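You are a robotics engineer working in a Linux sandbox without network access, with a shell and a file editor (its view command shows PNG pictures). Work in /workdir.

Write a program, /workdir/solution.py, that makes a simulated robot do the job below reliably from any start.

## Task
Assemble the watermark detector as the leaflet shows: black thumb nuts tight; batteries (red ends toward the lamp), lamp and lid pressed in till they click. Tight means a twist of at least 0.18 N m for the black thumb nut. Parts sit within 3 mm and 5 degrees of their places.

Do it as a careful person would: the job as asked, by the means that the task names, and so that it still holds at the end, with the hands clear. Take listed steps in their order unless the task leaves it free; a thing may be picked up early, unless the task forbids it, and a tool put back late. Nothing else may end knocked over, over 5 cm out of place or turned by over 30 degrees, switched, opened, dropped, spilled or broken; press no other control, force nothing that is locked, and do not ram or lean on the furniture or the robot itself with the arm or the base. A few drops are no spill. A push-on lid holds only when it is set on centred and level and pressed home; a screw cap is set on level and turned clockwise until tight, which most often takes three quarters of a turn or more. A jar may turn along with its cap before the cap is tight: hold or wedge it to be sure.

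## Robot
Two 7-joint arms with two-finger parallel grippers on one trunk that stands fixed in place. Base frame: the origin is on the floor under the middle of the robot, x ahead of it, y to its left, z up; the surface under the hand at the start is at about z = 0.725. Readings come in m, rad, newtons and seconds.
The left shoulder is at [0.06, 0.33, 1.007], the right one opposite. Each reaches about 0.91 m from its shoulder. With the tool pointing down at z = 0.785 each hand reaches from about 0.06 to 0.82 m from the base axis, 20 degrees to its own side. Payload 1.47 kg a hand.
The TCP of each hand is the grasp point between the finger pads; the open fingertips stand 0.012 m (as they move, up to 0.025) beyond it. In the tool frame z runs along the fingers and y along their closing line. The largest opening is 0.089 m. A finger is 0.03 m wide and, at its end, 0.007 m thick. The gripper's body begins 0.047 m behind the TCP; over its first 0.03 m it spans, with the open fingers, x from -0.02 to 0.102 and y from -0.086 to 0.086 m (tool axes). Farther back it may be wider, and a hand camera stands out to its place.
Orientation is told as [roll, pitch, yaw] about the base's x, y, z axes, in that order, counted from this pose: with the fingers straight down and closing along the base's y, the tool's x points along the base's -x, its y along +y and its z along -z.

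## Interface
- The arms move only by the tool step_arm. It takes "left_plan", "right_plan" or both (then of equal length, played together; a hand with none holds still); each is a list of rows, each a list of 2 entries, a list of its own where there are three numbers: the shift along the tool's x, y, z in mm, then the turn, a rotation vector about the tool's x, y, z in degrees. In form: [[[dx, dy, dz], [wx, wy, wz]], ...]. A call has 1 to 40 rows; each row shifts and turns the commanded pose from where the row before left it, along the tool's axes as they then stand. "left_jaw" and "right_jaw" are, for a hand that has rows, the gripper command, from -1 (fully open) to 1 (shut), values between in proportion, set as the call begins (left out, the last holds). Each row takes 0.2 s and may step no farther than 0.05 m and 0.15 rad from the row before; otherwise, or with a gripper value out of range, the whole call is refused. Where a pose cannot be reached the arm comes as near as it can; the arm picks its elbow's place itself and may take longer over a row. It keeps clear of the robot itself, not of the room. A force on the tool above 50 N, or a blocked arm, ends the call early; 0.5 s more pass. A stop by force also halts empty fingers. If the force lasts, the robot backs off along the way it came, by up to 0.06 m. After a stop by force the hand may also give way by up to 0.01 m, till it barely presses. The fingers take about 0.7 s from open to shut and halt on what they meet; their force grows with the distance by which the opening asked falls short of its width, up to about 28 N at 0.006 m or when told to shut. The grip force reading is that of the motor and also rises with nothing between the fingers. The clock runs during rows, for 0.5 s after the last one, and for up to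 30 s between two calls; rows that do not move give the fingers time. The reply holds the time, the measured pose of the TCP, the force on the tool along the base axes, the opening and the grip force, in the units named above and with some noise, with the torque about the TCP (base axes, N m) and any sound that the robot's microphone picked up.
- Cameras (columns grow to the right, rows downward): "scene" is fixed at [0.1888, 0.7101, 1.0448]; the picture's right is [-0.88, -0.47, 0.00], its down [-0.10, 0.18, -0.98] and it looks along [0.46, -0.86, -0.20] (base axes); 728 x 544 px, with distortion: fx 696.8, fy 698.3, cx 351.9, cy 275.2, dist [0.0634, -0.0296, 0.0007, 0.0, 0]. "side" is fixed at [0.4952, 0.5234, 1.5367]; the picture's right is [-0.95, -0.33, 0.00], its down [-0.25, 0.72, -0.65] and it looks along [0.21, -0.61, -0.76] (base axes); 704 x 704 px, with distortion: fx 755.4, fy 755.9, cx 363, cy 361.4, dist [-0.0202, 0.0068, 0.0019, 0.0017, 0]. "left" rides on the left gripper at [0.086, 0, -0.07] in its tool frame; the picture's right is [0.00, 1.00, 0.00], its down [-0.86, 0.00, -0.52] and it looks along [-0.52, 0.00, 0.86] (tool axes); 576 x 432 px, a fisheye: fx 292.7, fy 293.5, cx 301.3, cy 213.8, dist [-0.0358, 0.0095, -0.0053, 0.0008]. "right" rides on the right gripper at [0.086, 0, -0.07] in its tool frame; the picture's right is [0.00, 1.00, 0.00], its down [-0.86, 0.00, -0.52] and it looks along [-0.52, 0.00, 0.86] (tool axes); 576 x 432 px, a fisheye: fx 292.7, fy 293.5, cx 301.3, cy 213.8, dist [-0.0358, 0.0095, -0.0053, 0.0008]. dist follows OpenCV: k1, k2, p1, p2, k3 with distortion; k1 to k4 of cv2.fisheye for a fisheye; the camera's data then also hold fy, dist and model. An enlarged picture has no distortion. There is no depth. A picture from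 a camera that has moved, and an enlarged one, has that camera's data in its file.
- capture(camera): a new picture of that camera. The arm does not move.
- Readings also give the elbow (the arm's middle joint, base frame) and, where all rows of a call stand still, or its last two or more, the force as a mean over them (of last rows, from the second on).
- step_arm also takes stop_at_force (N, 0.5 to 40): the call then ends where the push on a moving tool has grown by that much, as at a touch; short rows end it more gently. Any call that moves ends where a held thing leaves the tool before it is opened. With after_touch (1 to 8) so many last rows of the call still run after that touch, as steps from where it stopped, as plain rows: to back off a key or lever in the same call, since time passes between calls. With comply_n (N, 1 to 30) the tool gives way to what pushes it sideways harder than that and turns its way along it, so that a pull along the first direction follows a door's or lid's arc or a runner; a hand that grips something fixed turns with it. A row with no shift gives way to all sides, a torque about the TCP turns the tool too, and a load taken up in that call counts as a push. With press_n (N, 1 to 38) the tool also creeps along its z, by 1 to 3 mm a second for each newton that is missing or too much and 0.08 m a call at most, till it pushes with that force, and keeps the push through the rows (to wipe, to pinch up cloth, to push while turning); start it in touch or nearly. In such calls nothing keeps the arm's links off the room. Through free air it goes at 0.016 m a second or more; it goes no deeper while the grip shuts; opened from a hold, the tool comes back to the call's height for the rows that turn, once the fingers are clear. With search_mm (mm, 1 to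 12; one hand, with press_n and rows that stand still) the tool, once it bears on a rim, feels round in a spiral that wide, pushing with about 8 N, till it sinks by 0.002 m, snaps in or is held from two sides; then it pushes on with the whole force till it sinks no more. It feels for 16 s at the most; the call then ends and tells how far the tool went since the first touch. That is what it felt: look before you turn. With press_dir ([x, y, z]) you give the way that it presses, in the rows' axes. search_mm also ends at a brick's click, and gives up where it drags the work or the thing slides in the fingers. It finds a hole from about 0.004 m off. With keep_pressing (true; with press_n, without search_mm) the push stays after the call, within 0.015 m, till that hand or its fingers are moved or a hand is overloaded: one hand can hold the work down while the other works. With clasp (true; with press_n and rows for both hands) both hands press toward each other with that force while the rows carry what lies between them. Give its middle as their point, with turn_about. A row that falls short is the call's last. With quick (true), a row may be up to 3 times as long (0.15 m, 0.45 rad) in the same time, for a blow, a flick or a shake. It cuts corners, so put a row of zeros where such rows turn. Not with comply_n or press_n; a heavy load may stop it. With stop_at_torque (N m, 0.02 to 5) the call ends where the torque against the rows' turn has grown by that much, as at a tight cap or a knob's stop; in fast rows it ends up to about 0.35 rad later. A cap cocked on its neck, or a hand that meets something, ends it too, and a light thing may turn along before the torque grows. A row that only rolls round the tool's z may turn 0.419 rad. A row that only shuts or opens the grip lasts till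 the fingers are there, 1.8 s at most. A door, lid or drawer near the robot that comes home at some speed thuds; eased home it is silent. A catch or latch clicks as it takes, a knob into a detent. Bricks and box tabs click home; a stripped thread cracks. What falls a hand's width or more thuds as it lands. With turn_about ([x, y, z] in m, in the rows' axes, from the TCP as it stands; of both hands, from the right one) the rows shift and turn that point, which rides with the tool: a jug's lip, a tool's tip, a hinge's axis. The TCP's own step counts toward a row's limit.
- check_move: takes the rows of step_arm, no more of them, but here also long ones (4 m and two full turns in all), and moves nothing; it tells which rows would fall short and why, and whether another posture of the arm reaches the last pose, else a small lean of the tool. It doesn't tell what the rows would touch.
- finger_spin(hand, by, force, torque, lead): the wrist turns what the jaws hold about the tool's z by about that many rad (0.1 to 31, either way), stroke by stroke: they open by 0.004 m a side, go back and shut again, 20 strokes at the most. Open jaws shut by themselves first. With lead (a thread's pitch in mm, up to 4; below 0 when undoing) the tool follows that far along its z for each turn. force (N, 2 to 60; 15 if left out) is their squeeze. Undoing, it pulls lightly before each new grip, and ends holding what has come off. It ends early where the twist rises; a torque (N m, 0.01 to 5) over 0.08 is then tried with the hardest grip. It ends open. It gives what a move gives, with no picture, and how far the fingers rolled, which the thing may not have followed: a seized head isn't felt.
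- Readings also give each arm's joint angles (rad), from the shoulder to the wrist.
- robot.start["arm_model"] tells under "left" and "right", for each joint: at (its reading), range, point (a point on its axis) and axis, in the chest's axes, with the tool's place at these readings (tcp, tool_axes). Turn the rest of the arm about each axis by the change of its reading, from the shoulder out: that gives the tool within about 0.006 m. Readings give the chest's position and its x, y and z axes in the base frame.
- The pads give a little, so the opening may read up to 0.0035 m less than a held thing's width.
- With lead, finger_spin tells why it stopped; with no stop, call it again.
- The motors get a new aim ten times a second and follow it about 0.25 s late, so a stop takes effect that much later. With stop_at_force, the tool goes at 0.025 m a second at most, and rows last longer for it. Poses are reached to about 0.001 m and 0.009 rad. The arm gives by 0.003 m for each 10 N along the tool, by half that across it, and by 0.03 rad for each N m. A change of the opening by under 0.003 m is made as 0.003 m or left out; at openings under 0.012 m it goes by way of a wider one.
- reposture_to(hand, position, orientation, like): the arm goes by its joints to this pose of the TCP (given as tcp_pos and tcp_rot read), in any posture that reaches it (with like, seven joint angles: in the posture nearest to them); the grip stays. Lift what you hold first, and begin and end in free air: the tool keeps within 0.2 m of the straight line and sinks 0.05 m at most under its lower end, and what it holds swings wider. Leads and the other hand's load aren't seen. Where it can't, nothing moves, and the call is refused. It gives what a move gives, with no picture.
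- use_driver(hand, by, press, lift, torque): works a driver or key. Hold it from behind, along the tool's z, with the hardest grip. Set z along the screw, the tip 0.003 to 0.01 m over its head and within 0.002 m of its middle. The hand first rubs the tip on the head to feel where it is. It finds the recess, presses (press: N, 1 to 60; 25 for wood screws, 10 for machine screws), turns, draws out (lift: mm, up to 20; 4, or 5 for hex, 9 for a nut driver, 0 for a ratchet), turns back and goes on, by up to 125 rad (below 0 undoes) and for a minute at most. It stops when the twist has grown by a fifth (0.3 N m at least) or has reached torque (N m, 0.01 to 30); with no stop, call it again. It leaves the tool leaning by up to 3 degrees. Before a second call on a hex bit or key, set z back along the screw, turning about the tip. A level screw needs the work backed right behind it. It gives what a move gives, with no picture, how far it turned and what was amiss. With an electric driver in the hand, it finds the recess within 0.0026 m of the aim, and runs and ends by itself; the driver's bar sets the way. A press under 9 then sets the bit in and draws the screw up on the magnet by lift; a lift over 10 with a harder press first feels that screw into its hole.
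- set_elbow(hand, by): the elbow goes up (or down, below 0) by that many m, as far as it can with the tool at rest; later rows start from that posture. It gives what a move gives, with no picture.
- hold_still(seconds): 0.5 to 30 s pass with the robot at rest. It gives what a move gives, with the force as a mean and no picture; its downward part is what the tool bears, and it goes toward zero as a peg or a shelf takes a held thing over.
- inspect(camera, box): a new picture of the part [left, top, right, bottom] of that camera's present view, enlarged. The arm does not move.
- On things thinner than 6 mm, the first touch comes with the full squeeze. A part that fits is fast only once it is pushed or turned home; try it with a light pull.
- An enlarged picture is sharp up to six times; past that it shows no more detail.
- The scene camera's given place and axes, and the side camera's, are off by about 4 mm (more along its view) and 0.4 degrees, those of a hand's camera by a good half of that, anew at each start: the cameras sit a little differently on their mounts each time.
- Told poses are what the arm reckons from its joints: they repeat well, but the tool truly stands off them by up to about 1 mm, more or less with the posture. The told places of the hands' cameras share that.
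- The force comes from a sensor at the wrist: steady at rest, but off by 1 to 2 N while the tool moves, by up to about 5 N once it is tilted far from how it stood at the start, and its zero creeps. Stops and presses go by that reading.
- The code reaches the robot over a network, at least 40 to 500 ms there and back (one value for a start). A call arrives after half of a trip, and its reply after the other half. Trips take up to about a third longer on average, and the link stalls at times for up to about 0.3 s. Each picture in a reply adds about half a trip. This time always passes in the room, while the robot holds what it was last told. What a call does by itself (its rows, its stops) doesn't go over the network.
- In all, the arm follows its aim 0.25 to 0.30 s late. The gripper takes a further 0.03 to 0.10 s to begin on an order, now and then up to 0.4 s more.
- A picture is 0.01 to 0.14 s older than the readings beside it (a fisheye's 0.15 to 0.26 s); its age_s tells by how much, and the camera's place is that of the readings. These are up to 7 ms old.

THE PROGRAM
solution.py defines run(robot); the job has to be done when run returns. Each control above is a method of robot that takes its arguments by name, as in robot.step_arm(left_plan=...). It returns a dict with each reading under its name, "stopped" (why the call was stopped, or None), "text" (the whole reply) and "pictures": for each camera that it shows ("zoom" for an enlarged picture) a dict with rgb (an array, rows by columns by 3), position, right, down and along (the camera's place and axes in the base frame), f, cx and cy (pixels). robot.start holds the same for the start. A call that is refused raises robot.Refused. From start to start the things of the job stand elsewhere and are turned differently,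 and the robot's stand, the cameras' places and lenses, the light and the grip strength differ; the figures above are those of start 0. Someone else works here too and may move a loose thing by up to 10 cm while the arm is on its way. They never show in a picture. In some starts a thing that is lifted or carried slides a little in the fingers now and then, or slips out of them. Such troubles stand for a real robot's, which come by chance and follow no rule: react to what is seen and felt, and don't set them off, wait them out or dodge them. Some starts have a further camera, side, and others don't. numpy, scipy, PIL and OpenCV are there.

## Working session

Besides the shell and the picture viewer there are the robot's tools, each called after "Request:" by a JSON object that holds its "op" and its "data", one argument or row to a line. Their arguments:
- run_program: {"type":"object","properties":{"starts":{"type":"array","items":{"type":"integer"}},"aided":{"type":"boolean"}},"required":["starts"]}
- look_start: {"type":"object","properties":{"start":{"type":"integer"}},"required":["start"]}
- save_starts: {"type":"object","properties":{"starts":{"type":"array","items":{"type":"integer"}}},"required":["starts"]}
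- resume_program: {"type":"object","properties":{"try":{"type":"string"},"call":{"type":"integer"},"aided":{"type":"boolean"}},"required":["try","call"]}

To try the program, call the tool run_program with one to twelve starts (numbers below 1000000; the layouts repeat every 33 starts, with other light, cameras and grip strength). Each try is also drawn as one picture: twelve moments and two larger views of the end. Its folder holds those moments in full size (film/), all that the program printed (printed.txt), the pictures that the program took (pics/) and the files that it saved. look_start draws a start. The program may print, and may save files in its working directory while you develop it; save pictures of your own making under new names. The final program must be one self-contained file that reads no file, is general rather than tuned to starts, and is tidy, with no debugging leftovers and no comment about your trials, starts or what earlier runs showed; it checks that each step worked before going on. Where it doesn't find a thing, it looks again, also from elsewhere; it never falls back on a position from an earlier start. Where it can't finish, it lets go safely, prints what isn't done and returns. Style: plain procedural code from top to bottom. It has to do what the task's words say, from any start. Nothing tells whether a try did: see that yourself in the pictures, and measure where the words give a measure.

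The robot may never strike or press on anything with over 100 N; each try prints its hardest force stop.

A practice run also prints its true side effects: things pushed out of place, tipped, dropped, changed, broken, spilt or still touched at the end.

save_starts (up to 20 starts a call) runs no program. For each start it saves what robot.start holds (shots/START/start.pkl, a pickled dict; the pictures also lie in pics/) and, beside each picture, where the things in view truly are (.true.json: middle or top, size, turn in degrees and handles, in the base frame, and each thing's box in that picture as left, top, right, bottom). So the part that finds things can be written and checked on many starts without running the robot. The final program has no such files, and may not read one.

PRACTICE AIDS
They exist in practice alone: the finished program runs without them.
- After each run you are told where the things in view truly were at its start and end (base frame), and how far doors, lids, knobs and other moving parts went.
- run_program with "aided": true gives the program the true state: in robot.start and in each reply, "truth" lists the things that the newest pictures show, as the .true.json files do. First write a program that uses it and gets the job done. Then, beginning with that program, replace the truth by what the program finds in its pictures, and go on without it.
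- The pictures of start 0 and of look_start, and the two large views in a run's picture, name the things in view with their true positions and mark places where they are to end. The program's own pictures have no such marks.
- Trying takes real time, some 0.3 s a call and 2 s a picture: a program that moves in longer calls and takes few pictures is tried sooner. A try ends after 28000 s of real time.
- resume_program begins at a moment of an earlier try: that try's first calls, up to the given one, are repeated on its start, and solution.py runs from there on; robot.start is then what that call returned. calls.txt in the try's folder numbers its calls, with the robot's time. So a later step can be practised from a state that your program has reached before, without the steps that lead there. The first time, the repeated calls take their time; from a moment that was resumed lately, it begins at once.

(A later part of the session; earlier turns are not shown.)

Request:
{"op": "run_program", "data": {
  "starts": [24,0,3,5]
}}

```text
start 24: the program ran to its end; ended at 976 s after 548 calls; force stops 0; side effects: none; picture: runs/022_start24/film.png
truly, at the start (base frame, m): detector base middle [0.459, 0.079, 0.758], turned 20.0 degrees; stamp plate middle [0.46, -0.136, 0.729], turned -55.0 degrees; clear acrylic block middle [0.357, -0.169, 0.735], turned -96.0 degrees; blue clamp frame middle [0.599, -0.07, 0.74], turned -63.0 degrees; green filter slide middle [0.614, 0.291, 0.756], turned -115.0 degrees; black thumb nut middle [0.576, -0.146, 0.731], turned 3.0 degrees; black thumb nut middle [0.463, -0.038, 0.731], turned 83.0 degrees; orange lamp plug middle [0.628, 0.127, 0.741], turned -95.0 degrees; battery middle [0.446, 0.324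, 0.736], turned -79.0 degrees; battery middle [0.497, 0.334, 0.736], turned -79.0 degrees; grey battery lid middle [0.366, 0.239, 0.734], turned 11.0 degrees; filter holder middle [0.614, 0.291, 0.735], turned -25.0 degrees; battery rest middle [0.47, 0.329, 0.729], turned -79.0 degrees; frame rest middle [0.599, -0.07, 0.731], turned -63.0 degrees; purple index tab middle [0.495, -0.355, 0.738], turned -81.0 degrees; orange index tab middle [0.42, -0.355, 0.738], turned -99.0 degrees
truly, at the end (base frame, m): detector base middle [0.513, 0.234, 0.758], turned -105.0 degrees; stamp plate middle [0.497, 0.174, 0.751], turned 75.0 degrees; clear acrylic block middle [0.497, 0.174, 0.765], turned 75.0 degrees; blue clamp frame middle [0.497, 0.175, 0.778], turned 75.0 degrees; green filter slide middle [0.703, 0.28, 0.756], turned -64.0 degrees; black thumb nut middle [0.533, 0.165, 0.787], turned -19.0 degrees; black thumb nut middle [0.461, 0.183, 0.788], turned -146.0 degrees; orange lamp plug middle [0.589, 0.254, 0.741], turned -17.0 degrees; battery middle [0.445, 0.352, 0.736], turned -63.0 degrees; battery middle [0.491, 0.373, 0.736], turned -63.0 degrees; grey battery lid middle [0.363, 0.27, 0.734], turned 41.0 degrees; green index tab middle [0.42, -0.42, 0.738], turned -88.0 degrees; comb rail middle [0.49, -0.493, 0.759], turned 0.0 degrees; orange index tab middle [0.42, -0.355, 0.738], turned -99.0 degrees; comb rail middle [0.49, -0.537, 0.759], turned 0.0 degrees; red index tab middle [0.495, -0.42, 0.738], turned -83.0 degrees
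[441 p4] Trying again: the right hand did not get where it was sent
[789 p5] Trying again: the nut does not get tight
[795 p5] Trying again: the base is not where it was
[969 p5] Trying again: the nut does not get tight
[969 p5] Not done: black thumb nut, green filter slide, orange lamp plug, battery, battery, grey battery lid

start 0: the program ran to its end; ended at 994 s after 654 calls; force stops 0; side effects: none; picture: runs/022_start0/film.png
truly, at the start (base frame, m): detector base middle [0.709, -0.027, 0.758], turned 61.0 degrees; stamp plate middle [0.616, -0.217, 0.729], turned -77.0 degrees; clear acrylic block middle [0.681, -0.345, 0.735], turned -122.0 degrees; blue clamp frame middle [0.719, -0.244, 0.74], turned -86.0 degrees; green filter slide middle [0.753, 0.147, 0.756], turned -100.0 degrees; black thumb nut middle [0.537, -0.147, 0.731], turned -176.0 degrees; black thumb nut middle [0.508, 0.021, 0.731], turned -127.0 degrees; orange lamp plug middle [0.591, 0.143, 0.741], turned -43.0 degrees; battery middle [0.72, 0.258, 0.736], turned -118.0 degrees; battery middle [0.767, 0.234, 0.736], turned -118.0 degrees; grey battery lid middle [0.511, 0.117, 0.734], turned 26.0 degrees; battery rest middle [0.743, 0.247, 0.729], turned -118.0 degrees; filter holder middle [0.753, 0.147, 0.735], turned -10.0 degrees; frame rest middle [0.719, -0.244, 0.731], turned -86.0 degrees
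truly, at the end (base frame, m): detector base middle [0.626, 0.053, 0.758], turned -140.0 degrees; stamp plate middle [0.578, 0.013, 0.751], turned 40.0 degrees; clear acrylic block middle [0.578, 0.013, 0.765], turned 40.0 degrees; blue clamp frame middle [0.579, 0.013, 0.778], turned 40.0 degrees; green filter slide middle [0.79, 0.137, 0.756], turned -91.0 degrees; black thumb nut middle [0.602, -0.015, 0.787], turned 128.0 degrees; black thumb nut middle [0.554, 0.041, 0.789], turned 52.0 degrees; orange lamp plug middle [0.746, 0.066, 0.741], turned -146.0 degrees; battery middle [0.72, 0.258, 0.736], turned -118.0 degrees; battery middle [0.767, 0.234, 0.736], turned -118.0 degrees; grey battery lid middle [0.611, 0.257, 0.734], turned 84.0 degrees; orange index tab middle [0.57, -0.455, 0.738], turned -99.0 degrees; green index tab middle [0.57, -0.52, 0.738], turned -88.0 degrees; purple index tab middle [0.645, -0.455, 0.738], turned -81.0 degrees; red index tab middle [0.645, -0.52, 0.738], turned -83.0 degrees; comb rail middle [0.64, -0.593, 0.759], turned 0.0 degrees
[502 p4] Trying again: the black thumb nut does not go into its seat
[804 p5] Trying again: the nut does not get tight
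[809 p5] Trying again: the base is not where it was
[988 p5] Trying again: the nut does not get tight
[988 p5] Not done: black thumb nut, green filter slide, orange lamp plug, battery, battery, grey battery lid

start 3: the program ran to its end; ended at 1034 s after 607 calls; force stops 0; side effects: none; picture: runs/022_start3/film.png
truly, at the start (base frame, m): detector base middle [0.579, 0.066, 0.758], turned -151.0 degrees; stamp plate middle [0.526, -0.17, 0.729], turned -80.0 degrees; clear acrylic block middle [0.501, -0.288, 0.735], turned -63.0 degrees; blue clamp frame middle [0.634, -0.163, 0.74], turned -80.0 degrees; green filter slide middle [0.667, 0.214, 0.756], turned -92.0 degrees; black thumb nut middle [0.431, -0.022, 0.731], turned 10.0 degrees; black thumb nut middle [0.563, -0.336, 0.731], turned -175.0 degrees; orange lamp plug middle [0.561, 0.246, 0.741], turned -53.0 degrees; battery middle [0.621, 0.322, 0.736], turned -105.0 degrees; battery middle [0.672, 0.309, 0.736], turned -105.0 degrees; grey battery lid middle [0.406, 0.289, 0.734], turned 31.0 degrees; frame rest middle [0.634, -0.163, 0.731], turned -80.0 degrees; orange index tab middle [0.47, -0.405, 0.738], turned -99.0 degrees; filter holder middle [0.667, 0.214, 0.735], turned -2.0 degrees; battery rest middle [0.646, 0.316, 0.729], turned -105.0 degrees; purple index tab middle [0.545, -0.405, 0.738], turned -82.0 degrees
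truly, at the end (base frame, m): detector base middle [0.631, 0.001, 0.758], turned 151.0 degrees; stamp plate middle [0.577, 0.031, 0.751], turned 151.0 degrees; clear acrylic block middle [0.576, 0.03, 0.765], turned 151.0 degrees; blue clamp frame middle [0.577, 0.03, 0.778], turned -29.0 degrees; green filter slide middle [0.667, 0.214, 0.756], turned -92.0 degrees; black thumb nut middle [0.559, -0.002, 0.787], turned 98.0 degrees; black thumb nut middle [0.594, 0.063, 0.789], turned 134.0 degrees; orange lamp plug middle [0.561, 0.246, 0.741], turned -53.0 degrees; battery middle [0.621, 0.322, 0.736], turned -105.0 degrees; battery middle [0.672, 0.309, 0.736], turned -105.0 degrees; grey battery lid middle [0.406, 0.289, 0.734], turned 31.0 degrees; green index tab middle [0.47, -0.47, 0.738], turned -88.0 degrees; orange index tab middle [0.47, -0.405, 0.738], turned -99.0 degrees; comb rail middle [0.54, -0.543, 0.759], turned 0.0 degrees; red index tab middle [0.545, -0.47, 0.738], turned -83.0 degrees; purple index tab middle [0.545, -0.405, 0.738], turned -82.0 degrees
[795 p5] Trying again: the nut does not get tight
[801 p5] Trying again: the base is not where it was
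[1020 p5] Trying again: the nut does not get tight
[1026 p5] Trying again: the base is not where it was
[1026 p5] Not done: black thumb nut, green filter slide, orange lamp plug, battery, battery, grey battery lid

start 5: the program ran to its end; ended at 876 s after 516 calls; force stops 0; side effects: none; picture: runs/022_start5/film.png
truly, at the start (base frame, m): detector base middle [0.475, 0.005, 0.758], turned -81.0 degrees; stamp plate middle [0.415, -0.196, 0.729], turned -87.0 degrees; clear acrylic block middle [0.542, -0.16, 0.735], turned -69.0 degrees; blue clamp frame middle [0.644, -0.098, 0.74], turned -109.0 degrees; green filter slide middle [0.645, 0.147, 0.756], turned -60.0 degrees; black thumb nut middle [0.678, -0.184, 0.731], turned 109.0 degrees; black thumb nut middle [0.57, -0.27, 0.731], turned 8.0 degrees; orange lamp plug middle [0.397, 0.185, 0.741], turned -95.0 degrees; battery middle [0.543, 0.323, 0.736], turned -86.0 degrees; battery middle [0.595, 0.327, 0.736], turned -86.0 degrees; grey battery lid middle [0.627, 0.022, 0.734], turned -21.0 degrees; battery rest middle [0.568, 0.325, 0.729], turned -86.0 degrees; filter holder middle [0.645, 0.147, 0.735], turned 30.0 degrees; orange index tab middle [0.42, -0.405, 0.738], turned -99.0 degrees; purple index tab middle [0.495, -0.405, 0.738], turned -81.0 degrees; blue index tab middle [0.57, -0.405, 0.738], turned -98.0 degrees
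truly, at the end (base frame, m): detector base middle [0.598, 0.031, 0.758], turned -179.0 degrees; stamp plate middle [0.536, 0.031, 0.751], turned -179.0 degrees; clear acrylic block middle [0.536, 0.031, 0.765], turned -179.0 degrees; blue clamp frame middle [0.536, 0.03, 0.778], turned 1.0 degrees; green filter slide middle [0.65, 0.148, 0.756], turned -56.0 degrees; black thumb nut middle [0.536, -0.007, 0.787], turned -172.0 degrees; black thumb nut middle [0.535, 0.067, 0.788], turned -139.0 degrees; orange lamp plug middle [0.397, 0.185, 0.741], turned -95.0 degrees; battery middle [0.543, 0.323, 0.736], turned -86.0 degrees; battery middle [0.595, 0.327, 0.736], turned -86.0 degrees; grey battery lid middle [0.662, -0.066, 0.734], turned -29.0 degrees; green index tab middle [0.42, -0.47, 0.738], turned -88.0 degrees; orange index tab middle [0.42, -0.405, 0.738], turned -99.0 degrees; comb rail middle [0.49, -0.543, 0.759], turned 0.0 degrees; red index tab middle [0.495, -0.47, 0.738], turned -83.0 degrees; purple index tab middle [0.495, -0.405, 0.738], turned -81.0 degrees
[562 p5] Trying again: the nut does not get tight
[566 p5] Trying again: the base is not where it was
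[708 p5] Trying again: the base is not where it was
[869 p5] Trying again: the nut does not get tight
[869 p5] Not done: black thumb nut, green filter slide, orange lamp plug, battery, battery, grey battery lid
```

```bash
cd /workdir && awk '/STEP 3/{f=1} f' runs/022_start5/log.txt | sed -e "s/'stop_at_torque'/T/" | cut -c1-200 | head -120
```

```text
[174 #108] STEP 3 black thumb nut
[174 #108] CHECKPOINT 3 call 108
[174 #108]   way ('right', np.float64(0.01), 'w', 26, 'grip', array([   0.  ,    0.  ,   21.35,   90.01, -155.9 ,   -0.  ]), 'part', array([ 571.43, -271.97,  731.5 ]), 'goal', None)
[174 #108]   calibrated  right ['right'] [-1.77 -1.33 -2.67 -0.21 -0.05 -0.01]
[182 #110]   sight  v037_sight black thumb nut [0.56 0.85 0.61] at [ 569.65 -270.93  734.07] -0 base None
[188 #114]   closed tcp [ 570.6 -269.7  752.7] F [-0.2, -0.3, 0.0] T [0.02, -0.02, -0.01] gap 0.026 j7 2.34
[200 #118]   measure  v038_measure black thumb nut [0.3  0.32 0.32 0.04 0.32 0.18] at [446.73 -61.24 829.96] -81 base 0.73 held [-0.22  0.02 -0.22 -0.03 -0.61  0.  ] base [475.17   5.19 724.58 -80.28]
[202 #120]   measure  v039_measure black thumb nut [0.33 0.32 0.32 0.04 0.32 0.04] at [449.57 -62.64 808.02] -80 base 0.71 held [ 0.57 -0.12 -0.27 -0.03 -0.98  0.  ] base [474.88   5.18 724.45 -80.23]
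[204 #122]   measure  v040_measure black thumb nut [0.33 0.33 0.32 0.05 0.32 0.33] at [449.34 -62.36 801.32] -80 base 0.68 held [ 0.73 -0.   -0.36 -0.02 -1.37  0.  ] base [475.     5.13 724.65 -80.22]
[213 #129]     play right 5 {'stop_at_force': 5} tcp [448.9 -62.7 814.6] F [-0.5, -0.5, 1.0] T [0.04, -0.04, -0.02] gap 0.026 j7 -1.87 ['stopped in row 6 (right hand): the force on the tool changed by
[213 #129]   lowered True (0.009000000000000001,) tcp [448.9 -62.7 814.6] F [-0.5, -0.5, 1.0] T [0.04, -0.04, -0.02] gap 0.026 j7 -1.87 [-0.45 -0.85  6.47  0.06 -0.01 -0.29]
[218 #133]   seat_height 6.59 v041_seat black thumb nut [0.47 0.47 0.5  0.54] at [449.27 -62.85 792.71] -81 base 0.63
[218 #133]   calibrated  right ['right'] [-1.77 -1.33 -2.67 -0.21 -0.05 -0.01]
[227 #139]   closed tcp [449.4 -62.5 814.7] F [0.1, -0.4, 0.3] T [0.01, 0.02, 0.0] gap 0.026 j7 -2.15
[232 #141]     play right 12 {T: 0.3} tcp [448.4 -61.7 813.7] F [-3.4, 1.2, 2.4] T [0.05, -0.02, 0.0] gap 0.026 j7 2.20 []
[233 #142]     play right 1 {T: 0.3} tcp [448.6 -61.8 813.6] F [-2.2, 2.0, 2.1] T [0.02, -0.05, 0.0] gap 0.026 j7 2.49 []
[244 #148]     play right 12 {T: 0.3} tcp [448.5 -62.1 812.3] F [-2.9, -0.1, 3.2] T [-0.01, 0.05, 0.01] gap 0.0264 j7 2.20 []
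[246 #149]     play right 1 {T: 0.3} tcp [448.8 -62.1 812.2] F [-2.6, -0.8, 3.0] T [0.02, -0.04, 0.0] gap 0.0264 j7 2.48 []
[256 #155]     play right 12 {T: 0.3} tcp [448.6 -61.4 811.2] F [-3.0, 1.0, 3.0] T [0.05, -0.03, -0.01] gap 0.0256 j7 2.20 []
[258 #156]     play right 1 {T: 0.3} tcp [448.9 -61.4 811.2] F [-2.2, 1.9, 2.7] T [0.07, -0.04, 0.01] gap 0.0256 j7 2.49 []
[269 #162]     play right 12 {T: 0.3} tcp [448.4 -61.8 810.5] F [-3.2, 0.1, 3.7] T [0.05, 0.2, -0.02] gap 0.0264 j7 2.20 []
[270 #163]     play right 1 {T: 0.3} tcp [448.7 -61.8 810.4] F [-2.0, -0.6, 3.2] T [0.09, 0.21, -0.02] gap 0.0264 j7 2.49 []
[281 #169]     play right 12 {T: 0.3} tcp [448.5 -62.  809.6] F [-2.8, -1.1, 5.2] T [0.03, 0.05, -0.04] gap 0.0256 j7 2.20 []
[282 #170]     play right 1 {T: 0.3} tcp [448.7 -62.1 809.5] F [-2.9, -1.5, 5.5] T [0.0, 0.04, 0.0] gap 0.0256 j7 2.48 []
[293 #176]     play right 12 {T: 0.3} tcp [448.4 -62.1 807.7] F [-1.7, -1.3, 3.3] T [0.08, -0.01, -0.01] gap 0.0264 j7 2.22 []
[295 #177]     play right 1 {T: 0.3} tcp [448.7 -62.1 807.6] F [-2.2, -1.0, 3.5] T [0.0, -0.06, 0.01] gap 0.0264 j7 2.49 []
[304 #183]     play right 4 {T: 0.3} tcp [448.5 -63.9 807.5] F [-3.5, -5.3, 5.0] T [0.03, -0.02, 0.02] gap 0.0252 j7 -0.83 []
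[308 #186]   screwed (3, np.float64(0.0065899543512008), 5, False) (31.41592653589793, 0.02)
[310 #188]   seat_height 1.7856 v042_seat black thumb nut [0.6  0.6  0.6  0.61] at [448.23 -62.95 789.11] -80 base 0.94
[310 #188] STEP 4 black thumb nut
[310 #188] CHECKPOINT 4 call 188
[310 #188]   way ('right', np.float64(0.02), 'w', 26, 'grip', array([  0.  ,   0.  ,  21.35, 127.29, 127.29,   0.  ]), 'part', array([ 679.6 , -180.81,  731.5 ]), 'goal', None)
[310 #188]   calibrated  right ['right'] [-1.77 -1.33 -2.67 -0.21 -0.05 -0.01]
[314 #190]   sight  v043_sight black thumb nut [0.49 0.69 0.45] at [ 677.66 -182.97  734.23] 0 base None
[320 #194]   closed tcp [ 677.8 -185.3  753. ] F [-0.3, -0.3, 0.2] T [0.04, -0.04, 0.0] gap 0.026 j7 -1.14
[327 #197]   measure  v044_measure black thumb nut [0.37 0.37 0.37 0.06 0.37 0.05] at [520.04 -50.71 829.11] 70 base 0.86 held [ 0.14  0.09  0.08 -0.02 -0.24 -0.  ] base [474.14   4.7  725.26 -80.27]
[329 #199]   measure  v045_measure black thumb nut [0.43 0.41 0.43 0.06 0.42 0.07] at [521.36 -51.59 808.53] 70 base 0.86 held [ 0.39 -0.32  0.02 -0.04 -0.57  0.  ] base [474.17   4.44 725.52 -80.26]
[331 #201]   measure  v046_measure black thumb nut [0.38 0.37 0.37 0.07 0.37 0.05] at [521.27 -50.65 801.4 ] 70 base 0.85 held [ 1.1  -0.17 -0.05 -0.03 -0.93  0.  ] base [473.86   4.62 725.36 -80.29]
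[336 #204]     play right 5 {'stop_at_force': 5} tcp [521.8 -51.3 814.8] F [-0.3, -0.5, 0.8] T [0.02, -0.03, 0.0] gap 0.0256 j7 -1.97 ['stopped in row 6 (right hand): the force on the tool changed by 
[336 #204]   lowered True (0.009000000000000001,) tcp [521.8 -51.3 814.8] F [-0.3, -0.5, 0.8] T [0.02, -0.03, 0.0] gap 0.0256 j7 -1.97 [ 0.2  -0.15  5.65  0.17  0.27 -0.  ]
[341 #208]   seat_height 6.6514 v047_seat black thumb nut [0.69 0.71 0.7  0.72] at [520.52 -50.72 794.25] -81 base 0.86
[341 #208]   calibrated  right ['right'] [-1.77 -1.33 -2.67 -0.21 -0.05 -0.01]
[350 #214]   closed tcp [520.7 -50.8 816. ] F [-0.6, -0.6, 0.3] T [0.0, -0.02, 0.0] gap 0.0264 j7 -2.19
[354 #216]     play right 12 {T: 0.3} tcp [520.6 -51.  815.3] F [-0.8, -0.7, 2.7] T [-0.01, 0.01, 0.02] gap 0.0264 j7 2.14 []
[356 #217]     play right 1 {T: 0.3} tcp [520.5 -51.  815.2] F [-0.9, -0.8, 3.2] T [0.05, 0.0, 0.02] gap 0.0264 j7 2.47 []
[366 #223]     play right 12 {T: 0.3} tcp [520.7 -50.7 813.8] F [-1.4, -0.4, 3.0] T [0.03, -0.07, 0.03] gap 0.0256 j7 2.15 []
[368 #224]     play right 1 {T: 0.3} tcp [520.6 -50.9 813.5] F [-1.4, 0.3, 2.8] T [-0.12, -0.15, 0.02] gap 0.0256 j7 2.48 []
[378 #230]     play right 12 {T: 0.3} tcp [520.4 -51.1 812.8] F [-1.8, -0.6, 4.2] T [-0.04, 0.03, 0.01] gap 0.0264 j7 2.14 []
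[380 #231]     play right 1 {T: 0.3} tcp [520.4 -51.1 812.8] F [-2.0, -0.8, 4.3] T [-0.02, 0.01, 0.03] gap 0.0264 j7 2.48 []
[391 #237]     play right 12 {T: 0.3} tcp [520.9 -50.9 811.3] F [-0.8, -0.2, 3.0] T [0.03, 0.01, 0.02] gap 0.0256 j7 2.14 []
[392 #238]     play right 1 {T: 0.3} tcp [520.8 -50.8 811.2] F [-1.1, -0.2, 3.3] T [0.01, -0.03, 0.04] gap 0.0256 j7 2.48 []
[403 #244]     play right 12 {T: 0.3} tcp [520.9 -51.2 810.5] F [-1.8, -0.4, 4.7] T [0.01, 0.09, 0.02] gap 0.0264 j7 2.15 []
[405 #245]     play right 1 {T: 0.3} tcp [520.8 -51.1 810.4] F [-2.4, -0.2, 4.5] T [-0.05, 0.0, 0.01] gap 0.0264 j7 2.48 []
[415 #251]     play right 12 {T: 0.3} tcp [521.1 -51.3 809.1] F [-2.1, -0.9, 4.4] T [0.01, 0.04, 0.02] gap 0.0256 j7 2.13 []
[417 #252]     play right 1 {T: 0.3} tcp [521.1 -51.2 809.1] F [-2.1, -0.7, 4.4] T [-0.01, 0.0, 0.03] gap 0.0256 j7 2.48 []
[426 #258]     play right 4 {T: 0.3} tcp [521.2 -50.6 807.9] F [-0.3, -0.1, 2.8] T [0.0, 0.02, 0.01] gap 0.0264 j7 -0.76 []
[430 #261]   screwed (4, np.float64(0.006651403784260546), 5, False) (31.41592653589793, 0.01)
[432 #263]   seat_height 1.6988 v048_seat black thumb nut [0.49 0.49 0.51 0.51] at [520.76 -50.86 788.73] -81 base 0.93
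[432 #263]   calibrated  right ['right'] [-1.77 -1.33 -2.67 -0.21 -0.05 -0.01]
[443 #269]   closed tcp [521.2 -51.1 809.7] F [0.1, -0.1, 0.3] T [0.06, -0.03, 0.0] gap 0.0264 j7 -2.22
[445 #271]     play right 2 {T: 0.6} tcp [521.2 -51.1 809.6] F [-1.9, -1.7, 6.5] T [0.06, 0.12, 0.02] gap 0.0264 j7 -1.85 []
[447 #272]     play right 2 {T: 0.6} tcp [521.3 -51.1 809.5] F [-1.5, -0.8, 3.9] T [-0.02, 0.02, 0.03] gap 0.0264 j7 -1.48 []
[448 #273]     play right 2 {T: 0.6} tcp [521.2 -51.2 809.4] F [-1.9, -1.2, 4.6] T [0.03, 0.05, 0.01] gap 0.0264 j7 -1.10 []
[450 #274]     play right 2 {T: 0.6} tcp [521.2 -51.2 809.4] F [-1.7, -0.9, 3.8] T [0.04, 0.07, 0.0] gap 0.0264 j7 -0.72 []
[452 #275]     play right 2 {T: 0.6} tcp [521.1 -51.2 809.3] F [-1.6, -1.0, 3.9] T [0.03, 0.04, 0.02] gap 0.0264 j7 -0.34 []
[453 #276]     play right 2 {T: 0.6} tcp [521.1 -51.1 809.2] F [-1.6, -1.3, 4.5] T [0.02, 0.03, 0.03] gap 0.0264 j7 0.04 []
[455 #277]     play right 2 {T: 0.6} tcp [521.1 -51.  809.2] F [-1.4, -1.0, 4.0] T [0.02, 0.07, 0.03] gap 0.0264 j7 0.41 []
[457 #278]     play right 2 {T: 0.6} tcp [521.1 -51.  809.1] F [-1.7, -1.5, 4.0] T [0.09, 0.02, 0.03] gap 0.0264 j7 0.80 []
[458 #279]     play right 2 {T: 0.6} tcp [521.1 -51.  809. ] F [-1.7, -1.3, 4.0] T [0.03, 0.02, 0.03] gap 0.0264 j7 1.18 []
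[460 #280]     play right 2 {T: 0.6} tcp [521.2 -51.  809. ] F [-1.7, -1.1, 4.2] T [0.03, 0.02, 0.02] gap 0.0264 j7 1.55 []
[462 #281]     play right 2 {T: 0.6} tcp [521.2 -51.  808.9] F [-2.0, -0.7, 4.5] T [-0.01, 0.01, 0.02] gap 0.0264 j7 1.94 []
[463 #282]     play right 2 {T: 0.6} tcp [521.3 -51.  808.8] F [-1.9, -0.9, 3.9] T [0.03, 0.04, -0.02] gap 0.0264 j7 2.32 []
[465 #283]     play right 1 {T: 0.6} tcp [521.3 -51.  808.8] F [-1.8, -0.9, 3.9] T [-0.03, -0.02, 0.01] gap 0.0264 j7 2.48 []
[475 #289]     play right 2 {T: 0.6} tcp [521.3 -51.9 810.2] F [-2.0, -3.9, 7.0] T [-0.18, 0.11, 0.03] gap 0.0256 j7 -1.74 []
[476 #290]     play right 2 {T: 0.6} tcp [521.2 -52.  810.1] F [-3.4, -4.0, 7.1] T [0.01, 0.1, 0.02] gap 0.0256 j7 -1.36 []
[478 #291]     play right 2 {T: 0.6} tcp [521.1 -52.1 810. ] F [-3.3, -4.1, 7.3] T [-0.05, 0.07, 0.04] gap 0.0256 j7 -0.99 []
[480 #292]     play right 2 {T: 0.6} tcp [520.9 -52.1 809.9] F [-4.1, -4.3, 7.3] T [0.0, 0.11, 0.01] gap 0.0256 j7 -0.61 []
[482 #293]     play right 2 {T: 0.6} tcp [520.8 -51.9 809.8] F [-3.8, -3.9, 7.5] T [-0.07, 0.15, 0.04] gap 0.0256 j7 -0.23 []
[483 #294]     play right 2 {T: 0.6} tcp [521.1 -51.6 809.5] F [-2.8, -2.7, 7.0] T [-0.25, 0.06, 0.12] gap 0.0256 j7 0.14 []
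[485 #295]     play right 1 {T: 0.6} tcp [521.9 -51.3 808.6] F [0.8, -0.9, 3.1] T [-0.08, -0.04, 0.1] gap 0.0264 j7 0.52 []
[486 #296]     play right 2 {T: 0.6} tcp [522.1 -51.9 808. ] F [0.7, -1.6, 3.5] T [-0.08, 0.05, 0.19] gap 0.026 j7 0.90 []
[488 #297]     play right 1 {T: 0.6} tcp [521.7 -51.9 807.1] F [0.9, -2.4, 1.5] T [0.02, -0.04, 0.08] gap 0.026 j7 1.16 []
[490 #298]     play right 2 {T: 0.6} tcp [520.5 -50.5 806.1] F [-2.3, 0.3, 0.0] T [-0.01, 0.03, 0.12] gap 0.0264 j7 1.54 []
[491 #299]     play right 1 {T: 0.6} tcp [521.5 -52.3 806. ] F [1.5, -2.4, 0.1] T [0.01, 0.01, -0.03] gap 0.026 j7 1.92 []
[493 #300]     play right 2 {T: 0.6} tcp [521.5 -51.7 806. ] F [0.2, -1.9, 0.2] T [-0.04, -0.03, 0.02] gap 0.026 j7 2.29 []
[494 #301]     play right 1 {T: 0.6} tcp [521.3 -51.2 805.9] F [1.0, -2.4, 0.1] T [-0.01, 0.1, -0.01] gap 0.026 j7 2.49 []
[505 #307]     play right 2 {T: 0.6} tcp [521.2 -49.4 808.6] F [-1.0, 0.6, 5.5] T [0.06, -0.01, 0.19] gap 0.0264 j7 -1.77 []
[506 #308]     play right 1 {T: 0.6} tcp [521.3 -48.6 808.1] F [0.7, 2.4, 2.6] T [0.06, 0.0, 0.15] gap 0.0256 j7 -1.50 []
[508 #309]     play right 1 {T: 0.6} tcp [521.6 -49.9 807.6] F [2.6, 1.9, 1.7] T [0.06, -0.03, 0.19] gap 0.0264 j7 -1.18 []
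[509 #310]     play right 1 {T: 0.6} tcp [521.5 -52.  806.4] F [2.0, -1.7, 0.6] T [0.05, -0.14, 0.26] gap 0.0256 j7 -0.92 []
[511 #311]     play right 1 {T: 0.6} tcp [521.7 -51.1 806.1] F [0.7, -0.7, 0.2] T [0.0, 0.05, 0.17] gap 0.0264 j7 -0.76 []
[512 #312]     play right 1 {T: 0.6} tcp [521.3 -51.8 806. ] F [2.2, -1.5, 0.1] T [0.0, 0.05, 0.09] gap 0.0256 j7 -0.47 []
[514 #313]     play right 2 {T: 0.6} tcp [522.1 -52.6 805.8] F [1.8, -3.5, 0.9] T [0.07, 0.02, 0.03] gap 0.0256 j7 -0.09 []
[516 #314]     play right 2 {T: 0.6} tcp [522.  -53.1 805.7] F [1.7, -4.3, 1.0] T [0.07, 0.06, 0.04] gap 0.0256 j7 0.29 []
[517 #315]     play right 2 {T: 0.6} tcp [521.3 -52.3 805.6] F [1.4, -2.7, 0.4] T [0.06, -0.03, -0.01] gap 0.026 j7 0.67 []
[519 #316]     play right 2 {T: 0.6} tcp [521.2 -51.9 805.6] F [-0.5, -3.3, 0.6] T [-0.06, -0.05, 0.07] gap 0.026 j7 1.05 []
[520 #317]     play right 2 {T: 0.6} tcp [520.9 -51.6 805.5] F [-0.7, -3.1, 0.3] T [-0.02, -0.06, 0.04] gap 0.026 j7 1.43 []
[522 #318]     play right 2 {T: 0.6} tcp [520.3 -50.5 805.5] F [-2.2, -0.8, -0.1] T [0.06, -0.02, 0.24] gap 0.026 j7 1.80 []
[524 #319]     play right 1 {T: 0.6} tcp [520.9 -51.5 805.5] F [0.5, -0.7, 0.4] T [0.03, -0.28, -0.04] gap 0.026 j7 2.00 []
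[526 #320]     play right 2 {T: 0.6} tcp [520.5 -51.2 805.5] F [-1.5, -2.9, 1.1] T [0.0, 0.22, 0.11] gap 0.026 j7 2.37 []
[528 #321]     play right 1 {T: 0.6} tcp [520.6 -50.8 805.3] F [-1.1, 0.5, 0.5] T [0.03, -0.05, 0.11] gap 0.0264 j7 2.49 []
[538 #327]     play right 2 {T: 0.6} tcp [522.  -49.9 808.1] F [0.6, 1.7, 4.0] T [0.1, 0.0, 0.06] gap 0.0264 j7 -1.74 []
[540 #328]     play right 2 {T: 0.6} tcp [521.3 -51.1 807.4] F [-0.6, -0.9, 4.3] T [0.02, 0.04, 0.19] gap 0.0264 j7 -1.37 []
[542 #329]     play right 1 {T: 0.6} tcp [522.  -51.5 806.6] F [3.4, 0.3, 1.3] T [0.13, 0.02, -0.02] gap 0.0256 j7 -1.11 []
[544 #330]     play right 2 {T: 0.6} tcp [520.4 -51.4 805.6] F [-2.0, -1.3, 0.3] T [-0.01, 0.01, 0.06] gap 0.0264 j7 -0.73 []
[546 #331]     play right 2 {T: 0.6} tcp [521.4 -51.  805.6] F [0.3, -0.1, 0.3] T [-0.07, -0.06, -0.02] gap 0.026 j7 -0.35 []
[548 #332]     play right 2 {T: 0.6} tcp [521.8 -52.2 805.7] F [1.2, -3.0, 0.0] T [0.19, 0.04, 0.13] gap 0.0256 j7 0.03 []
[549 #333]     play right 1 {T: 0.6} tcp [521.6 -52.1 805.3] F [0.9, -3.2, 0.4] T [0.03, 0.02, 0.06] gap 0.026 j7 0.39 []
[552 #334]     play right 2 {T: 0.6} tcp [520.6 -50.5 805.2] F [-2.2, -0.1, 0.6] T [-0.01, 0.11, 0.18] gap 0.026 j7 0.76 []
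[553 #335]     play right 1 {T: 0.6} tcp [522.4 -53.2 805.7] F [0.1, -3.7, 0.5] T [0.01, 0.02, 0.04] gap 0.0256 j7 1.04 []
[555 #336]     play right 2 {T: 0.6} tcp [521.7 -52.5 805.2] F [-0.6, -4.2, 0.2] T [0.02, 0.02, 0.11] gap 0.0252 j7 1.42 []
[557 #337]     play right 2 {T: 0.6} tcp [522.7 -52.2 807.2] F [1.9, -3.1, 0.3] T [-0.03, 0.02, -0.01] gap 0.0 j7 1.81 []
[558 #338]     play right 2 {T: 0.6} tcp [521.4 -51.9 806.6] F [-0.5, -3.2, 0.2] T [-0.04, 0.02, 0.02] gap 0.0 j7 2.17 ['stopped in row 3 (right hand): the held thing left the tool; the commanded pose
[562 #341]   screwed (4, 0.001, 4, True) (np.float64(19.750000000000004), 0.02)
[562 #341] PRINT Trying again: the nut does not get tight
[565 #343] STEP 4 black thumb nut
[566 #345]   base lost 0.04 v049_lost
[566 #345]   seat_height FAILED v050_seat
[566 #345] PRINT Trying again: the base is not where it was
[569 #347] STEP 4 black thumb nut
```

```bash
cd /workdir && for s in 24 0 3; do echo == $s; grep "0.6}" runs/022_start$s/log.txt | awk '{print}' | sed -E "s/.*(#[0-9]+).*play (.).*tcp \[ *([-0-9.]+) +([-0-9.]+) +([-0-9.]+) *\] F \[([-0-9.]+), ([-0-9.]+), ([-0-9.]+)\] T \[[-0-9.]+, [-0-9.]+, ([-0-9.]+)\] gap ([0-9.]+) j7 ([-0-9.]+).*/\2 z\5 Fz\8 T\9/" | head -45 | paste -sd'|' ; done; grep -h "gripper_force" runs/022_start5/calls.txt | head -2; head -c 600 runs/022_start5/calls.txt
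```

```text
== 24
l z811.2 Fz8.6 T0.02|l z811.1 Fz7.6 T0.02|l z811. Fz8.5 T0.03|l z810.9 Fz8.4 T0.04|l z810.7 Fz8.9 T0.01|l z810.7 Fz8.3 T0.0|l z810.6 Fz8.2 T0.04|l z810.4 Fz7.8 T0.02|l z810.2 Fz7.6 T0.01|l z810.1 Fz5.8 T-0.02|l z810.1 Fz4.6 T0.03|l z810.1 Fz4.6 T0.0|l z810. Fz4.8 T0.02|l z811.8 Fz6.9 T0.02|l z811.7 Fz7.5 T0.03|l z811.5 Fz7.5 T0.02|l z811.4 Fz7.4 T0.01|l z811.2 Fz8.4 T0.04|l z811. Fz8.1 T0.02|l z811.4 Fz7.4 T0.03|l z811.3 Fz5.8 T0.03|l z810.7 Fz5.5 T0.09|l z810.6 Fz4.2 T0.2|l z810. Fz5.4 T0.16|l z809.7 Fz2.8 T0.16|l z809.3 Fz2.1 T0.13|l z811. Fz5.4 T0.09|l z810. Fz3.4 T0.13|l z809.5 Fz2.7 T0.21|l z809.4 Fz2.5 T0.12|l z809. Fz2.4 T0.25|l z808.7 Fz2.9 T0.13|l z808.3 Fz1.0 T0.25|l z808.2 Fz1.9 T0.16|l z807.9 Fz0.6 T0.13|l z807.6 Fz0.1 T0.11|l z807.6 Fz0.6 T0.2|l z807.7 Fz0.0 T0.13|l z807.8 Fz0.2 T0.21|l z807.7 Fz1.2 T0.16|l z808. Fz0.1 T0.26|l z811. Fz8.5 T0.23|l z810. Fz8.1 T0.16|l z809.5 Fz6.0 T0.27|l z809.5 Fz6.0 T0.14
== 0
r z810. Fz5.0 T0.02|r z810. Fz5.5 T0.03|r z810. Fz6.0 T0.02|r z809.9 Fz5.3 T0.03|r z809.6 Fz5.6 T0.03|r z809.5 Fz5.6 T0.0|r z809.4 Fz4.1 T0.0|r z809.3 Fz4.3 T0.01|r z809.3 Fz4.4 T0.01|r z809.2 Fz4.4 T0.02|r z809.2 Fz4.4 T0.03|r z809.1 Fz3.9 T0.03|r z809. Fz3.7 T0.02|r z810.2 Fz5.0 T0.02|r z810.1 Fz4.7 T0.02|r z809.6 Fz6.0 T0.03|r z809.5 Fz5.7 T0.02|r z809.6 Fz5.7 T0.06|r z809.6 Fz3.5 T0.15|r z809.4 Fz4.0 T0.17|r z808.8 Fz3.3 T0.17|r z808.4 Fz5.0 T0.24|r z808. Fz4.0 T0.21|r z807.7 Fz2.2 T0.1|r z806.5 Fz1.9 T0.12|r z806.2 Fz0.2 T-0.03|r z806. Fz0.0 T-0.01|r z808.6 Fz2.8 T0.26|r z808.5 Fz3.4 T0.26|r z808. Fz4.7 T0.16|r z806.7 Fz1.8 T0.26|r z806.3 Fz0.9 T0.14|r z805.9 Fz0.1 T-0.03|r z806. Fz0.0 T0.04|r z805.9 Fz-0.2 T0.05|r z805.9 Fz0.2 T-0.02|r z806. Fz-0.1 T0.03|r z805.7 Fz0.0 T0.06|r z806. Fz1.3 T0.12|r z805.7 Fz0.1 T0.16|r z805.8 Fz0.2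 T0.1|r z805.9 Fz0.2 T0.23|r z808.2 Fz5.1 T0.28|r z807.8 Fz4.0 T0.21|r z807.1 Fz1.2 T0.18
== 3
l z810.9 Fz6.4 T0.05|l z810.8 Fz6.3 T0.0|l z810.7 Fz6.7 T0.01|l z810.6 Fz4.3 T0.02|l z810.5 Fz5.0 T0.02|l z810.4 Fz4.3 T0.04|l z810.2 Fz4.7 T0.04|l z810.1 Fz4.8 T-0.01|l z810.1 Fz4.9 T0.0|l z810. Fz4.9 T0.02|l z809.9 Fz4.8 T0.03|l z809.8 Fz5.0 T0.01|l z809.7 Fz4.4 T0.02|l z809.6 Fz5.0 T0.01|l z811.2 Fz7.3 T0.04|l z811.2 Fz7.1 T0.04|l z811.1 Fz7.0 T0.04|l z811. Fz7.2 T0.04|l z810.9 Fz7.2 T0.04|l z810.9 Fz6.7 T0.03|l z810.8 Fz6.9 T0.0|l z810.7 Fz7.1 T0.04|l z810.7 Fz6.3 T0.04|l z810.6 Fz6.7 T0.03|l z810.5 Fz6.5 T0.06|l z810.3 Fz4.3 T0.15|l z811.3 Fz8.5 T0.18|l z810.4 Fz5.1 T0.12|l z809.7 Fz4.4 T0.15|l z809.1 Fz3.7 T0.19|l z808.6 Fz2.8 T0.18|l z808.2 Fz3.1 T0.2|l z808.1 Fz1.6 T0.12|l z808. Fz0.9 T0.11|l z808.1 Fz1.9 T0.21|l z807.9 Fz1.2 T0.19|l z808.3 Fz0.9 T0.18|l z808.3 Fz0.8 T0.09|l z808.1 Fz1.1 T0.13|l z808.1 Fz1.7 T0.09|l z807.9 Fz1.0 T0.18|l z809.4 Fz5.7 T0.09|l z808.7 Fz3.8 T0.12|l z808.3 Fz4.1 T0.22|l z808. Fz3.1 T0.04
1 4.4 s step_arm
2 10.8 s step_arm
3 10.9 s capture
4 11.2 s inspect
5 12.5 s inspect
6 13.0 s inspect
7 13.5 s inspect
8 13.9 s inspect
9 14.3 s inspect
10 14.8 s inspect
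11 15.7 s inspect
12 16.1 s inspect
13 16.4 s inspect
14 17.1 s inspect
15 17.6 s inspect
16 18.2 s inspect
17 18.8 s inspect
18 21.8 s step_arm
19 21.9 s capture
20 22.2 s inspect
21 26.1 s step_arm
22 31.0 s step_arm
23 31.1 s capture
24 31.4 s inspect
25 34.2 s step_arm
26 34.3 s capture
27 41.2 s step_arm
28 41.3 s inspect
29 46.3 s step_arm
30 46.4 s inspect
31 51.2 s step_arm
32 51.3 s inspect
33 55.9 s step_arm
34 56.
```

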